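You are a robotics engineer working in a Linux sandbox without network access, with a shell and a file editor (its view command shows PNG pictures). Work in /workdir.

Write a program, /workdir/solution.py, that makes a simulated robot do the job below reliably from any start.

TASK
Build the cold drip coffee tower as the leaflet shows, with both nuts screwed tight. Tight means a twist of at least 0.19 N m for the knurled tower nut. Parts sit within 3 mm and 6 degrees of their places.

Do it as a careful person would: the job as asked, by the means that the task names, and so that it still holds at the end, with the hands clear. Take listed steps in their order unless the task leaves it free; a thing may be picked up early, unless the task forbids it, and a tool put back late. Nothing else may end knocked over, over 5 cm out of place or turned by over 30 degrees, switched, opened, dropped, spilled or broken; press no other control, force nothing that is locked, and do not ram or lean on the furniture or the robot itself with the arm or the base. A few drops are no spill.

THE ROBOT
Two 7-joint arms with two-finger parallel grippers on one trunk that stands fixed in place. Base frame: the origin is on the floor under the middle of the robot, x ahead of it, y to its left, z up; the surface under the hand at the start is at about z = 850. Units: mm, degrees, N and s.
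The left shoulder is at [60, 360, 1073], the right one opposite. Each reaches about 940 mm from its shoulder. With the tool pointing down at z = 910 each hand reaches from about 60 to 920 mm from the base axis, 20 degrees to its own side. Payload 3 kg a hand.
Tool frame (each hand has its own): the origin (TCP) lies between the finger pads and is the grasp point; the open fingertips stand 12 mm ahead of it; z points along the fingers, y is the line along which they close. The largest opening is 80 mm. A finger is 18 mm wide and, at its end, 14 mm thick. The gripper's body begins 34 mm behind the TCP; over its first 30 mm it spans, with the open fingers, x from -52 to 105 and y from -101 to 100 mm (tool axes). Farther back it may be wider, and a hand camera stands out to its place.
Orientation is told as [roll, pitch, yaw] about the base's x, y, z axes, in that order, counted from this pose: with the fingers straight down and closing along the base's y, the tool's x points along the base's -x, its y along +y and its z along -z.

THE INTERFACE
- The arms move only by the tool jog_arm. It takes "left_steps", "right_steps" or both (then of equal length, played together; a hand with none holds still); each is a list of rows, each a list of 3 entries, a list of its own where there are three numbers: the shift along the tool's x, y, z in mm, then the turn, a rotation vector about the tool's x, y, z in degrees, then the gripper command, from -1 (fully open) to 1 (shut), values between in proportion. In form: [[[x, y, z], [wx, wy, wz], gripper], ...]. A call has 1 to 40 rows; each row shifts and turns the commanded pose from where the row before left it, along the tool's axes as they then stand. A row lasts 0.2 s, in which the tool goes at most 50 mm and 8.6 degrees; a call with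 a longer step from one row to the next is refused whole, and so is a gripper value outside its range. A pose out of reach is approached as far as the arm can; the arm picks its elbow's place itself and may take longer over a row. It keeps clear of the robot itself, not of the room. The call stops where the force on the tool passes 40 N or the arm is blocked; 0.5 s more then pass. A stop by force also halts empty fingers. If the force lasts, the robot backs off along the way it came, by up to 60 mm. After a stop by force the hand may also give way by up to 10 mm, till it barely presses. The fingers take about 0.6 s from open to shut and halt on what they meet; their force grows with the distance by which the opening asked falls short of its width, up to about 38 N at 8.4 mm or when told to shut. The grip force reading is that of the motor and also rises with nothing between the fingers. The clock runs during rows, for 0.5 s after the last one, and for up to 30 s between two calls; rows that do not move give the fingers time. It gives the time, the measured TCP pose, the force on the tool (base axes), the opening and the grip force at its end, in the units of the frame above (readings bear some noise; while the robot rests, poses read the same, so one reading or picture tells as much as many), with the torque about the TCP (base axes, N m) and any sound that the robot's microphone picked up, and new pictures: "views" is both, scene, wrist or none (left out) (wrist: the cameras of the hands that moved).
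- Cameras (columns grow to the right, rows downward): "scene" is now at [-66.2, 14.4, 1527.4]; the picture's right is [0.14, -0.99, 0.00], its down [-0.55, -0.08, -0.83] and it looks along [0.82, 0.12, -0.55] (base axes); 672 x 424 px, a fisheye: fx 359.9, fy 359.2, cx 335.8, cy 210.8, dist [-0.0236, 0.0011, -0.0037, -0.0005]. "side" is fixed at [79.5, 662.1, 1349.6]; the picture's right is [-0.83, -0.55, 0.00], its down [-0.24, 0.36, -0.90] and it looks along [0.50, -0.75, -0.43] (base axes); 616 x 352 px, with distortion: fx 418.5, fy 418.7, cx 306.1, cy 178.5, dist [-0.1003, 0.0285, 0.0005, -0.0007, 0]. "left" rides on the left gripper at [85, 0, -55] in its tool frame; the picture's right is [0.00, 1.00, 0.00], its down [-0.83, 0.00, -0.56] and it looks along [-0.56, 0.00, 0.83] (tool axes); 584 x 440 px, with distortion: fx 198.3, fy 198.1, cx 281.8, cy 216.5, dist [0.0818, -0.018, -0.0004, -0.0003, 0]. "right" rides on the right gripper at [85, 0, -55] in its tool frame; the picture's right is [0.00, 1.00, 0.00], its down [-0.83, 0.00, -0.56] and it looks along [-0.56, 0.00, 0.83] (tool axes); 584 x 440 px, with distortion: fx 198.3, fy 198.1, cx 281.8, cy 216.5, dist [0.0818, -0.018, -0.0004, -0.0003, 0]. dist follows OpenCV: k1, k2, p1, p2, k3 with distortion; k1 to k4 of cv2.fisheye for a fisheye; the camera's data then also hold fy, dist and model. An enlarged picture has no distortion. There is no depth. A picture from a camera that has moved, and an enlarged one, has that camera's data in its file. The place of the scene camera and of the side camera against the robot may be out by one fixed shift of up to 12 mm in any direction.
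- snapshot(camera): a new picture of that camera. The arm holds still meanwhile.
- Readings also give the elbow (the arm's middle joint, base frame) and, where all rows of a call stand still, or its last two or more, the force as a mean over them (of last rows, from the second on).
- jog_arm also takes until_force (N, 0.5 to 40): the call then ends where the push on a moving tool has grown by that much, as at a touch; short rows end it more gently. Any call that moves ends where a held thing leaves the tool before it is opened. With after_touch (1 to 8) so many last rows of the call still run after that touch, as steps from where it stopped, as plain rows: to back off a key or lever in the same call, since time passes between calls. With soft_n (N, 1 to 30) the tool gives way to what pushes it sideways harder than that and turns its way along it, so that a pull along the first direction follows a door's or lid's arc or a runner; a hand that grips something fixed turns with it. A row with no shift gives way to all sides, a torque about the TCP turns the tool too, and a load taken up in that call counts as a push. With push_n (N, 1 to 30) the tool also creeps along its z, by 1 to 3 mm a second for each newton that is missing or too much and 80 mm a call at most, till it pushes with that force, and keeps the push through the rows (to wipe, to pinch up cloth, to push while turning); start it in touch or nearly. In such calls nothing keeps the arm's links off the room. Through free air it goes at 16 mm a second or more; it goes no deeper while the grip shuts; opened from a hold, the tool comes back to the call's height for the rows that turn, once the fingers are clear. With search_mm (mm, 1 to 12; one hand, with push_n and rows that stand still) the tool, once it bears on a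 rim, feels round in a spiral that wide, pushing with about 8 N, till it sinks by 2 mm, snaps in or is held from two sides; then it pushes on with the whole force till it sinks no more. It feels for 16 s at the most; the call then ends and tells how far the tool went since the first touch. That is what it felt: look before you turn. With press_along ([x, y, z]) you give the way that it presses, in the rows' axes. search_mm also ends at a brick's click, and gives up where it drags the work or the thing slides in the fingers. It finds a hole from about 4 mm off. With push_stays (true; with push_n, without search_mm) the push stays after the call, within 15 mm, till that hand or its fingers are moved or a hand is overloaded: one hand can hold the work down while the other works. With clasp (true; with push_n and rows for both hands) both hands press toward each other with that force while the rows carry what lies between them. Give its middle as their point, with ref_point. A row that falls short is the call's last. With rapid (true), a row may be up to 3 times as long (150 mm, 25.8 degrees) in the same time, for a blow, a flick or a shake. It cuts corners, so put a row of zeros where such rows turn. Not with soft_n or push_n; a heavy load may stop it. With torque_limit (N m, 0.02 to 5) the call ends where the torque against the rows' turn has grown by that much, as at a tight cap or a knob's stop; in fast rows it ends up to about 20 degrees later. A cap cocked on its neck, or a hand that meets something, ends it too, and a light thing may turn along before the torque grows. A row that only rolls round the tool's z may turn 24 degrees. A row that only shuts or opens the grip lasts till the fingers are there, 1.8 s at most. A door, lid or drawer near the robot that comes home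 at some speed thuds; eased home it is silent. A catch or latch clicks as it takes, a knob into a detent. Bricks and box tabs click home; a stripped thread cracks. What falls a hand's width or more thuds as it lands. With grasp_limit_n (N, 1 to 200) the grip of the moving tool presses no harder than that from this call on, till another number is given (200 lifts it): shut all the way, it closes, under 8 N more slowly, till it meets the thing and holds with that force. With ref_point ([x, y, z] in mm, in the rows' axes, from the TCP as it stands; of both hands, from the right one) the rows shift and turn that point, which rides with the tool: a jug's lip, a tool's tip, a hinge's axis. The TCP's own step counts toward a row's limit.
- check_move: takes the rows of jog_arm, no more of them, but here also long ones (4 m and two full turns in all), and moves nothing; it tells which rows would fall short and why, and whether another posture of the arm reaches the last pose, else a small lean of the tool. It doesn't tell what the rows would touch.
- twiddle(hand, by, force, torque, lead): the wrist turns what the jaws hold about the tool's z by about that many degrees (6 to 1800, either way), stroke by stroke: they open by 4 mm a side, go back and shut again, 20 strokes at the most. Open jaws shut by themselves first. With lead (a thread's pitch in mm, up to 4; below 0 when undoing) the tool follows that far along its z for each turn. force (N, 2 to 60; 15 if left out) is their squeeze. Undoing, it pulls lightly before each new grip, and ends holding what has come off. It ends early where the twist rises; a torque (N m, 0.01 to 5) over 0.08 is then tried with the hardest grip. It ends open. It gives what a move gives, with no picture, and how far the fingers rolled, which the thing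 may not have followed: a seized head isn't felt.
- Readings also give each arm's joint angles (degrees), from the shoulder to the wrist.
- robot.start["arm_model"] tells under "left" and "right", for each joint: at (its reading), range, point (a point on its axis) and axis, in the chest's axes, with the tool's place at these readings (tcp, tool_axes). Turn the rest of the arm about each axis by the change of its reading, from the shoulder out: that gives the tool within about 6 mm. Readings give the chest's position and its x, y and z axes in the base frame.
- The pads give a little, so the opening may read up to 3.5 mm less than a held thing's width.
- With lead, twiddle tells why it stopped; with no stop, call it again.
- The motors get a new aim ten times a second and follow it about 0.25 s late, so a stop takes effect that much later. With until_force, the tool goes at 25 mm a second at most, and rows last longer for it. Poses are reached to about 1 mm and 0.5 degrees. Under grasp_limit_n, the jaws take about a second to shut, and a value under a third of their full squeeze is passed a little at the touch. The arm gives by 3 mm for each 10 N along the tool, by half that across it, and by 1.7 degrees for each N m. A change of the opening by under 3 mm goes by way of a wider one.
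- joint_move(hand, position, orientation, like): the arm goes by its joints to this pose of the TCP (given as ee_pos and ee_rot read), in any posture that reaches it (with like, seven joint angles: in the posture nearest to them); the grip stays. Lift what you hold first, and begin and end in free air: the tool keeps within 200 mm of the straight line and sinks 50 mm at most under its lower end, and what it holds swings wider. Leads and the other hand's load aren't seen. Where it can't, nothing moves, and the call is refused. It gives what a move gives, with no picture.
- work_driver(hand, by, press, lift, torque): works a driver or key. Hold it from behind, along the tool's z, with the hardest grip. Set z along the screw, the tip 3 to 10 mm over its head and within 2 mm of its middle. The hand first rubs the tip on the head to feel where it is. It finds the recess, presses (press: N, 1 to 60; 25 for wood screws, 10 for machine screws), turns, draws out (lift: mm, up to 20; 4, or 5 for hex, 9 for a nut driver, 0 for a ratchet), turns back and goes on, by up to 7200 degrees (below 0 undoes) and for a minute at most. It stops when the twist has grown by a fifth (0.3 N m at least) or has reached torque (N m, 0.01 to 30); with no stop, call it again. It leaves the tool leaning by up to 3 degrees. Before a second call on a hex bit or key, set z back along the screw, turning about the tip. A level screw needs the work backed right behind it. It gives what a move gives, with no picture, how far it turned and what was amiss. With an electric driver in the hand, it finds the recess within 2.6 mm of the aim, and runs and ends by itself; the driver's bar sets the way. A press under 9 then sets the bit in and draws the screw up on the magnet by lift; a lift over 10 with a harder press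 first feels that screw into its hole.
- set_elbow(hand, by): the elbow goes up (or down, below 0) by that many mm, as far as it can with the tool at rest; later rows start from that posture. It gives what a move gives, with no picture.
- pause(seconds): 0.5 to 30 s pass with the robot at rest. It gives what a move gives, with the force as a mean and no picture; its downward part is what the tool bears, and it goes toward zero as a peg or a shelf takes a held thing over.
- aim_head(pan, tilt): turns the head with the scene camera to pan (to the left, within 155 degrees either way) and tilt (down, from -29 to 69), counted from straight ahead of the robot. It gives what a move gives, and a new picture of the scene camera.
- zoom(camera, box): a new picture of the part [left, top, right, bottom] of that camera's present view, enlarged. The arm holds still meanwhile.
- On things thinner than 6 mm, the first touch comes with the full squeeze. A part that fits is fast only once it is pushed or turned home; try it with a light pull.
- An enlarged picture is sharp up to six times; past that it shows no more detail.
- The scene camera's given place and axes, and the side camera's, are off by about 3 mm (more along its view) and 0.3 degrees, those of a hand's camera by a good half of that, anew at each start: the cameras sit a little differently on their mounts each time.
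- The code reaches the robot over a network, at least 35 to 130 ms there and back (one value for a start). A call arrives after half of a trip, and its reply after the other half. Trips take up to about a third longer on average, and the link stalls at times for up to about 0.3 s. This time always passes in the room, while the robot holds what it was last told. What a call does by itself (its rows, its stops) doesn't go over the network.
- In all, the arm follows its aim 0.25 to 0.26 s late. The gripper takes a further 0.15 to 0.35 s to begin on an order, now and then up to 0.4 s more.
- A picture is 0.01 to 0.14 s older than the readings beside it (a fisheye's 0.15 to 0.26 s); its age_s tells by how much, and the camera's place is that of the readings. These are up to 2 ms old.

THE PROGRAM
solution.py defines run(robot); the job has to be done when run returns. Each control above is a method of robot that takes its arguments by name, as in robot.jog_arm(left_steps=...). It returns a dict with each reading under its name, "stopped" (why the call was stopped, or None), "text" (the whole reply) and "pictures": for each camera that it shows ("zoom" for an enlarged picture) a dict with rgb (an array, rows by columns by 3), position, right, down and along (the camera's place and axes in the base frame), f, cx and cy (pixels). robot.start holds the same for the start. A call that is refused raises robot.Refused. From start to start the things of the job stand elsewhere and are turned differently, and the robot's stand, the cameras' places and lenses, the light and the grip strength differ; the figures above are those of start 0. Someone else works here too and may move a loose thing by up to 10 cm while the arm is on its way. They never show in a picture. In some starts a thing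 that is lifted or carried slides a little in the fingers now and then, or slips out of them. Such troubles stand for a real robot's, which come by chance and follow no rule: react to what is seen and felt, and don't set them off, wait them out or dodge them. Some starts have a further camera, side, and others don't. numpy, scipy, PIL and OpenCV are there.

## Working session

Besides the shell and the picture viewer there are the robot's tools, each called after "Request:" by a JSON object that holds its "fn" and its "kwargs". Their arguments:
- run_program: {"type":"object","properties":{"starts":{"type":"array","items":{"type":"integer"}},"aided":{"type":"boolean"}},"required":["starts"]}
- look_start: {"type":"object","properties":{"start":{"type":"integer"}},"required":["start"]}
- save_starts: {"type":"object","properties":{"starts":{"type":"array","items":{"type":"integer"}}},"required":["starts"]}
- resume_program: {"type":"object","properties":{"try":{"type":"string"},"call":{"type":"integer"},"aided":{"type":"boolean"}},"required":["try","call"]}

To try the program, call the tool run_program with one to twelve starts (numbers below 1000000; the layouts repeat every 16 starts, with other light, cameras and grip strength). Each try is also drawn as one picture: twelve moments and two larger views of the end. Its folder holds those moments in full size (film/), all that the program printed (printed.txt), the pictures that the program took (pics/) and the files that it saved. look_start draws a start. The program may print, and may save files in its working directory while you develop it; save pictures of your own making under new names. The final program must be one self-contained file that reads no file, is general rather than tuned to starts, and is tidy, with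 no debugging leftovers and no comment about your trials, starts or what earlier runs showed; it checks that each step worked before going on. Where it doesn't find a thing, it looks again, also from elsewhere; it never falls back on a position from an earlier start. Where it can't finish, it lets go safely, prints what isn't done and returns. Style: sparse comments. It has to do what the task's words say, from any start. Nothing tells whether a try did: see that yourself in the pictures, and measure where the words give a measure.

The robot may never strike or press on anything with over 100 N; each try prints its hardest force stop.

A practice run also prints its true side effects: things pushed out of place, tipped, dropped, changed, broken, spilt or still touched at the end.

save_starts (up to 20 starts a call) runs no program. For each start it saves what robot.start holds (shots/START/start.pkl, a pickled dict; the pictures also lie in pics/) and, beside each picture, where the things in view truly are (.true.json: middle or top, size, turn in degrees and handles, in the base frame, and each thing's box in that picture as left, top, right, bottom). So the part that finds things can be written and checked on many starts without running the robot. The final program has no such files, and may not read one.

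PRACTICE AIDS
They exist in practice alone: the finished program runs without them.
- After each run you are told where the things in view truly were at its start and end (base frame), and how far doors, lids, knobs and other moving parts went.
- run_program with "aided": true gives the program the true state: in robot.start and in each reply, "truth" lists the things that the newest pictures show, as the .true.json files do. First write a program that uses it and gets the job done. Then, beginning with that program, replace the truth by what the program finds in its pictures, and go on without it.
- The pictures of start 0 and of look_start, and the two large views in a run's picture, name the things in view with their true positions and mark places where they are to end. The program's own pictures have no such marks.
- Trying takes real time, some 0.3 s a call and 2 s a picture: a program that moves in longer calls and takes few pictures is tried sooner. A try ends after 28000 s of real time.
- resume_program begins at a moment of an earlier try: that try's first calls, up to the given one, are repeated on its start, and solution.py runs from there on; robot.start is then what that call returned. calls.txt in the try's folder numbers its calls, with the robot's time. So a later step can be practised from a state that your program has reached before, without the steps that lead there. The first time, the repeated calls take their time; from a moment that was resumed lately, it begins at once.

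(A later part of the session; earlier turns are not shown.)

Request:
{"fn": "run_program", "kwargs": {"starts": [1720,1698,1699,1705,1708,1709]}}

```text
start 1720: the program ran to its end; ended at 1350 s after 817 calls; force stops 0; side effects: none; picture: runs/048_start1720/film.png
truly, at the start (base frame, mm): tower base middle [617.0, 31.0, 979.0], turned -92.0 degrees; glass carafe middle [855.0, -240.0, 886.0], turned -149.0 degrees; carafe funnel middle [716.0, -120.0, 866.0], turned -79.0 degrees; brass column middle [745.0, 340.0, 908.0], turned -90.0 degrees; brass column middle [745.0, 290.0, 908.0], turned -90.0 degrees; brass column middle [745.0, 240.0, 908.0], turned -90.0 degrees; brass column middle [745.0, 190.0, 908.0], turned -90.0 degrees; dark shelf middle [665.0, 265.0, 873.0], turned -90.0 degrees; pale shelf middle [575.0, 265.0, 873.0], turned -90.0 degrees; grounds glass middle [884.0, -151.0, 886.0], turned 117.0 degrees; filter disc middle [765.0, 28.0, 874.0], turned 88.0 degrees; drip spreader middle [596.0, -294.0, 866.0], turned 82.0 degrees; drip valve middle [459.0, -168.0, 868.0], turned -20.0 degrees; tank bung middle [500.0, 453.0, 856.0], turned -144.0 degrees; water tank middle [731.0, -297.0, 904.0], turned 26.0 degrees; tank lid middle [506.0, -19.0, 863.0], turned -67.0 degrees
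truly, at the end (base frame, mm): tower base middle [617.0, 31.0, 979.0], turned -91.0 degrees; glass carafe middle [617.0, 31.0, 910.0], turned -150.0 degrees; carafe funnel middle [617.0, 31.0, 947.0], turned -5.0 degrees; brass column middle [618.0, 93.0, 924.0], turned -150.0 degrees; brass column middle [616.0, -31.0, 1034.0], turned -121.0 degrees; brass column middle [616.0, -31.0, 924.0], turned 29.0 degrees; brass column middle [618.0, 92.0, 1034.0], turned -91.0 degrees; dark shelf middle [617.0, 31.0, 979.0], turned -91.0 degrees; pale shelf middle [617.0, 31.0, 1089.0], turned -91.0 degrees; grounds glass middle [617.0, 30.0, 1010.0], turned 101.0 degrees; filter disc middle [617.0, 30.0, 1012.0], turned 71.0 degrees; drip spreader middle [616.0, 30.0, 1047.0], turned 123.0 degrees; drip valve middle [610.0, 31.0, 1094.0], turned -91.0 degrees; tank bung middle [618.0, 31.0, 1110.0], turned 171.0 degrees; water tank middle [618.0, 31.0, 1150.0], turned 55.0 degrees; tank lid middle [618.0, 31.0, 1202.0], turned -68.0 degrees

start 1698: the program ran to its end; ended at 1796 s after 1095 calls; force stops 0; side effects: drip valve on the floor; picture: runs/048_start1698/film.png
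truly, at the start (base frame, mm): tower base middle [713.0, -45.0, 979.0], turned 169.0 degrees; glass carafe middle [593.0, -378.0, 890.0], turned -167.0 degrees; carafe funnel middle [613.0, -258.0, 866.0], turned 81.0 degrees; brass column middle [745.0, 290.0, 908.0], turned -90.0 degrees; brass column middle [745.0, 240.0, 908.0], turned -90.0 degrees; brass column middle [745.0, 190.0, 908.0], turned -90.0 degrees; brass column middle [745.0, 140.0, 908.0], turned -90.0 degrees; dark shelf middle [665.0, 215.0, 873.0], turned -90.0 degrees; pale shelf middle [575.0, 215.0, 873.0], turned -90.0 degrees; grounds glass middle [751.0, -197.0, 894.0], turned -110.0 degrees; filter disc middle [567.0, -51.0, 874.0], turned 136.0 degrees; drip spreader middle [545.0, -132.0, 865.0], turned 142.0 degrees; drip valve middle [477.0, -233.0, 869.0], turned 79.0 degrees; tank bung middle [585.0, 332.0, 861.0], turned -115.0 degrees; water tank middle [733.0, -637.0, 735.0], turned 170.0 degrees; tank lid middle [879.0, -155.0, 863.0], turned -166.0 degrees
truly, at the end (base frame, mm): tower base middle [716.0, -44.0, 979.0], turned 169.0 degrees; glass carafe middle [717.0, -44.0, 910.0], turned -14.0 degrees; carafe funnel middle [717.0, -45.0, 947.0], turned 122.0 degrees; brass column middle [656.0, -32.0, 924.0], turned -131.0 degrees; brass column middle [777.0, -56.0, 924.0], turned -101.0 degrees; brass column middle [655.0, -32.0, 1034.0], turned -106.0 degrees; brass column middle [777.0, -57.0, 1034.0], turned -12.0 degrees; dark shelf middle [717.0, -45.0, 979.0], turned 169.0 degrees; pale shelf middle [716.0, -45.0, 1089.0], turned 168.0 degrees; grounds glass middle [717.0, -45.0, 1010.0], turned -76.0 degrees; filter disc middle [717.0, -46.0, 1012.0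], turned 155.0 degrees; drip spreader middle [718.0, -45.0, 1047.0], turned 73.0 degrees; drip valve middle [432.0, 227.0, 13.0], turned 87.0 degrees; tank bung middle [585.0, 332.0, 861.0], turned -115.0 degrees; water tank middle [733.0, -637.0, 735.0], turned 170.0 degrees; tank lid middle [879.0, -155.0, 863.0], turned -166.0 degrees
the valve slipped out of the fingers; trying again
Stopped: the valve could not be built in. Not built in: valve, bung, tank, lid

start 1699: the program ran to its end; ended at 1241 s after 742 calls; force stops 0; side effects: none; picture: runs/048_start1699/film.png
truly, at the start (base frame, mm): tower base middle [620.0, -63.0, 979.0], turned -1.0 degrees; glass carafe middle [774.0, -4.0, 886.0], turned -17.0 degrees; carafe funnel middle [809.0, -114.0, 858.0], turned -121.0 degrees; brass column middle [745.0, 240.0, 908.0], turned -90.0 degrees; brass column middle [745.0, 190.0, 908.0], turned -90.0 degrees; brass column middle [745.0, 140.0, 908.0], turned -90.0 degrees; brass column middle [745.0, 90.0, 908.0], turned -90.0 degrees; dark shelf middle [665.0, 165.0, 873.0], turned -90.0 degrees; pale shelf middle [575.0, 165.0, 873.0], turned -90.0 degrees; grounds glass middle [664.0, -334.0, 894.0], turned 61.0 degrees; filter disc middle [577.0, -345.0, 882.0], turned 88.0 degrees; drip spreader middle [595.0, -174.0, 863.0], turned 0.0 degrees; drip valve middle [465.0, -278.0, 875.0], turned -123.0 degrees; tank bung middle [520.0, 299.0, 856.0], turned -153.0 degrees; water tank middle [858.0, -287.0, 896.0], turned -176.0 degrees; tank lid middle [637.0, -431.0, 864.0], turned 164.0 degrees
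truly, at the end (base frame, mm): tower base middle [620.0, -63.0, 979.0], turned -2.0 degrees; glass carafe middle [620.0, -63.0, 910.0], turned -19.0 degrees; carafe funnel middle [621.0, -62.0, 947.0], turned 88.0 degrees; brass column middle [682.0, -66.0, 924.0], turned -92.0 degrees; brass column middle [558.0, -61.0, 924.0], turned -77.0 degrees; brass column middle [558.0, -60.0, 1034.0], turned -107.0 degrees; brass column middle [682.0, -66.0, 1034.0], turned -92.0 degrees; dark shelf middle [620.0, -63.0, 979.0], turned 178.0 degrees; pale shelf middle [620.0, -63.0, 1089.0], turned 178.0 degrees; grounds glass middle [619.0, -63.0, 1010.0], turned 74.0 degrees; filter disc middle [619.0, -63.0, 1012.0], turned 119.0 degrees; drip spreader middle [620.0, -63.0, 1047.0], turned -37.0 degrees; drip valve middle [620.0, -71.0, 1094.0], turned -2.0 degrees; tank bung middle [620.0, -63.0, 1110.0], turned 174.0 degrees; water tank middle [621.0, -63.0, 1150.0], turned -149.0 degrees; tank lid middle [620.0, -63.0, 1202.0], turned -167.0 degrees

start 1705: the program ran to its end; ended at 1322 s after 764 calls; force stops 0; side effects: none; picture: runs/048_start1705/film.png
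truly, at the start (base frame, mm): tower base middle [619.0, -17.0, 979.0], turned -95.0 degrees; glass carafe middle [809.0, -16.0, 886.0], turned 44.0 degrees; carafe funnel middle [556.0, -178.0, 866.0], turned 139.0 degrees; brass column middle [745.0, 290.0, 908.0], turned -90.0 degrees; brass column middle [745.0, 240.0, 908.0], turned -90.0 degrees; brass column middle [745.0, 190.0, 908.0], turned -90.0 degrees; brass column middle [745.0, 140.0, 908.0], turned -90.0 degrees; dark shelf middle [665.0, 215.0, 873.0], turned -90.0 degrees; pale shelf middle [575.0, 215.0, 873.0], turned -90.0 degrees; grounds glass middle [919.0, -221.0, 886.0], turned -5.0 degrees; filter disc middle [507.0, -4.0, 874.0], turned 87.0 degrees; drip spreader middle [556.0, -350.0, 866.0], turned 103.0 degrees; drip valve middle [680.0, -352.0, 868.0], turned -127.0 degrees; tank bung middle [749.0, 68.0, 856.0], turned -124.0 degrees; water tank middle [860.0, -135.0, 896.0], turned 94.0 degrees; tank lid middle [733.0, -188.0, 871.0], turned 151.0 degrees
truly, at the end (base frame, mm): tower base middle [619.0, -17.0, 979.0], turned -97.0 degrees; glass carafe middle [619.0, -17.0, 910.0], turned -37.0 degrees; carafe funnel middle [619.0, -17.0, 947.0], turned -108.0 degrees; brass column middle [626.0, 45.0, 924.0], turned -154.0 degrees; brass column middle [612.0, -79.0, 1034.0], turned -127.0 degrees; brass column middle [612.0, -79.0, 924.0], turned -40.0 degrees; brass column middle [626.0, 44.0, 1034.0], turned -97.0 degrees; dark shelf middle [619.0, -17.0, 979.0], turned -97.0 degrees; pale shelf middle [619.0, -17.0, 1089.0], turned -97.0 degrees; grounds glass middle [619.0, -18.0, 1010.0], turned -41.0 degrees; filter disc middle [618.0, -17.0, 1012.0], turned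 66.0 degrees; drip spreader middle [620.0, -18.0, 1047.0], turned 6.0 degrees; drip valve middle [612.0, -16.0, 1094.0], turned -97.0 degrees; tank bung middle [620.0, -17.0, 1110.0], turned -145.0 degrees; water tank middle [620.0, -16.0, 1150.0], turned 103.0 degrees; tank lid middle [620.0, -17.0, 1202.0], turned 146.0 degrees

start 1708: the program ran to its end; ended at 1265 s after 749 calls; force stops 0; side effects: none; picture: runs/048_start1708/film.png
truly, at the start (base frame, mm): tower base middle [478.0, -8.0, 979.0], turned -93.0 degrees; glass carafe middle [685.0, -69.0, 886.0], turned 161.0 degrees; carafe funnel middle [664.0, -172.0, 866.0], turned 122.0 degrees; brass column middle [695.0, 301.0, 908.0], turned -90.0 degrees; brass column middle [695.0, 251.0, 908.0], turned -90.0 degrees; brass column middle [695.0, 201.0, 908.0], turned -90.0 degrees; brass column middle [695.0, 151.0, 908.0], turned -90.0 degrees; dark shelf middle [615.0, 226.0, 873.0], turned -90.0 degrees; pale shelf middle [525.0, 227.0, 873.0], turned -90.0 degrees; grounds glass middle [839.0, -197.0, 886.0], turned 6.0 degrees; filter disc middle [679.0, -380.0, 874.0], turned 117.0 degrees; drip spreader middle [560.0, -201.0, 866.0], turned -155.0 degrees; drip valve middle [448.0, -300.0, 880.0], turned -178.0 degrees; tank bung middle [764.0, -37.0, 856.0], turned 43.0 degrees; water tank middle [653.0, -273.0, 904.0], turned -136.0 degrees; tank lid middle [541.0, -318.0, 871.0], turned -91.0 degrees
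truly, at the end (base frame, mm): tower base middle [478.0, -8.0, 979.0], turned -93.0 degrees; glass carafe middle [477.0, -8.0, 910.0], turned 176.0 degrees; carafe funnel middle [477.0, -8.0, 947.0], turned 7.0 degrees; brass column middle [474.0, -70.0, 1034.0], turned -124.0 degrees; brass column middle [481.0, 53.0, 1034.0], turned -125.0 degrees; brass column middle [481.0, 53.0, 924.0], turned -18.0 degrees; brass column middle [474.0, -70.0, 924.0], turned -49.0 degrees; dark shelf middle [478.0, -8.0, 979.0], turned -93.0 degrees; pale shelf middle [478.0, -8.0, 1089.0], turned -93.0 degrees; grounds glass middle [478.0, -8.0, 1010.0], turned 92.0 degrees; filter disc middle [479.0, -9.0, 1012.0], turned -172.0 degrees; drip spreader middle [478.0, -8.0, 1047.0], turned -128.0 degrees; drip valve middle [471.0, -7.0, 1094.0], turned -93.0 degrees; tank bung middle [479.0, -7.0, 1110.0], turned 39.0 degrees; water tank middle [478.0, -7.0, 1150.0], turned -109.0 degrees; tank lid middle [478.0, -7.0, 1202.0], turned -50.0 degrees
the funnel slipped out of the fingers; trying again
the dark shelf slipped out of the fingers; trying again

start 1709: the program ran to its end; ended at 1296 s after 802 calls; force stops 0; side effects: none; picture: runs/048_start1709/film.png
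truly, at the start (base frame, mm): tower base middle [630.0, 38.0, 979.0], turned -151.0 degrees; glass carafe middle [369.0, -57.0, 886.0], turned -92.0 degrees; carafe funnel middle [543.0, -213.0, 866.0], turned -173.0 degrees; brass column middle [637.0, 335.0, 908.0], turned -91.0 degrees; brass column middle [636.0, 285.0, 908.0], turned -91.0 degrees; brass column middle [635.0, 235.0, 908.0], turned -91.0 degrees; brass column middle [633.0, 185.0, 908.0], turned -91.0 degrees; dark shelf middle [555.0, 262.0, 873.0], turned -91.0 degrees; pale shelf middle [465.0, 264.0, 873.0], turned -91.0 degrees; grounds glass middle [746.0, -280.0, 886.0], turned 156.0 degrees; filter disc middle [391.0, 68.0, 874.0], turned 127.0 degrees; drip spreader middle [632.0, -99.0, 866.0], turned -3.0 degrees; drip valve middle [462.0, -119.0, 882.0], turned -148.0 degrees; tank bung middle [476.0, -45.0, 856.0], turned 94.0 degrees; water tank middle [713.0, -186.0, 898.0], turned -27.0 degrees; tank lid middle [510.0, -311.0, 870.0], turned -23.0 degrees
truly, at the end (base frame, mm): tower base middle [629.0, 37.0, 979.0], turned -152.0 degrees; glass carafe middle [630.0, 37.0, 910.0], turned -109.0 degrees; carafe funnel middle [631.0, 37.0, 947.0], turned 171.0 degrees; brass column middle [575.0, 8.0, 924.0], turned -149.0 degrees; brass column middle [684.0, 67.0, 924.0], turned -108.0 degrees; brass column middle [575.0, 8.0, 1034.0], turned -112.0 degrees; brass column middle [684.0, 66.0, 1034.0], turned -97.0 degrees; dark shelf middle [629.0, 38.0, 979.0], turned -152.0 degrees; pale shelf middle [629.0, 37.0, 1089.0], turned -152.0 degrees; grounds glass middle [630.0, 38.0, 1010.0], turned 170.0 degrees; filter disc middle [630.0, 38.0, 1012.0], turned 110.0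 degrees; drip spreader middle [631.0, 37.0, 1047.0], turned 10.0 degrees; drip valve middle [626.0, 43.0, 1094.0], turned -153.0 degrees; tank bung middle [630.0, 36.0, 1110.0], turned 107.0 degrees; water tank middle [630.0, 36.0, 1150.0], turned 1.0 degrees; tank lid middle [630.0, 36.0, 1202.0], turned 78.0 degrees
```

```bash
cd /workdir && cmp solution.py keep/solution_048.py && echo same
```

```text
same
```

View /workdir/runs/048_start1698/film.png

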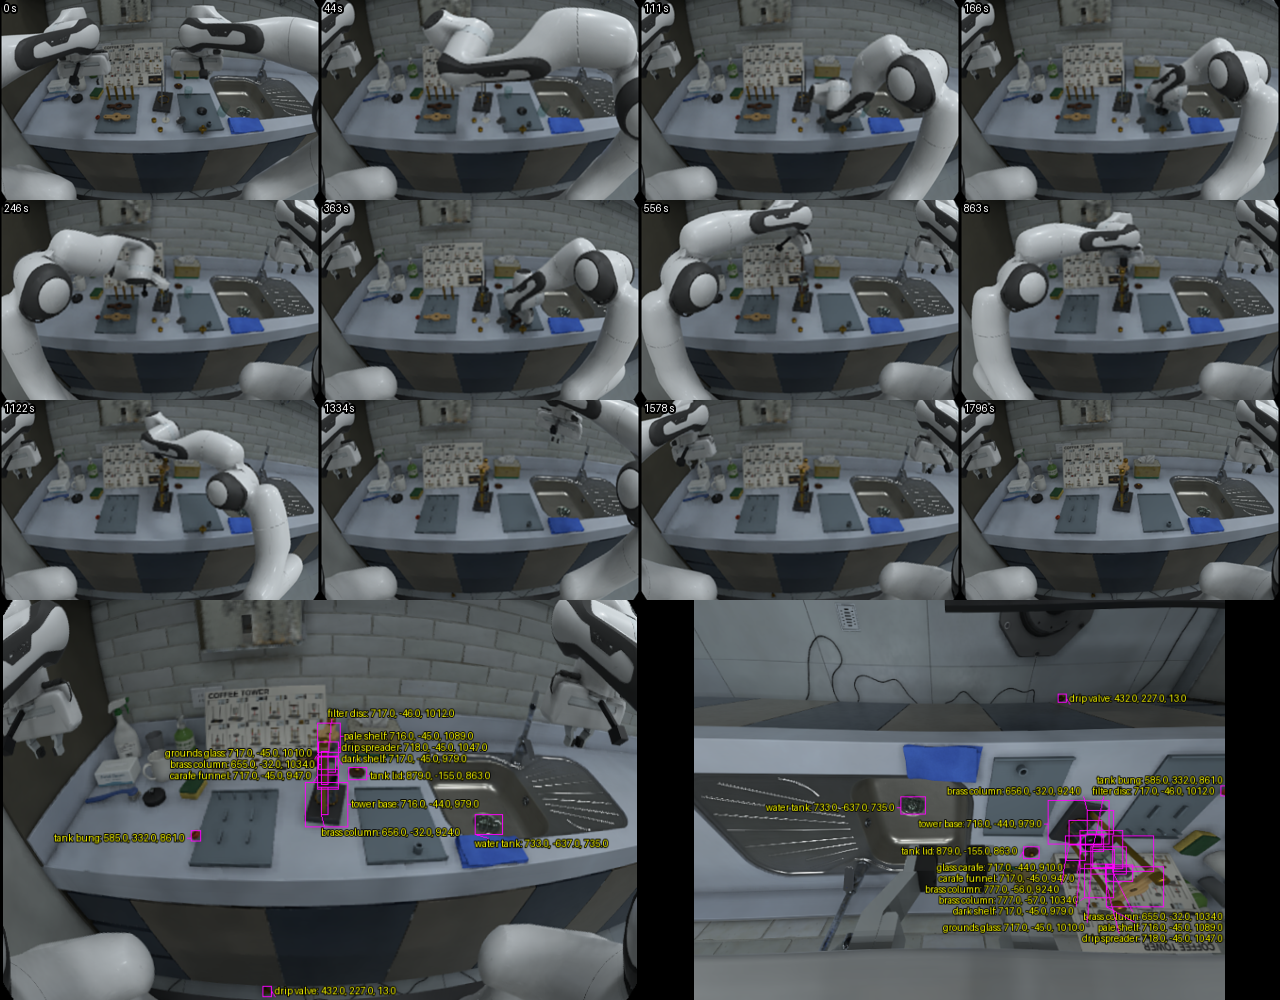

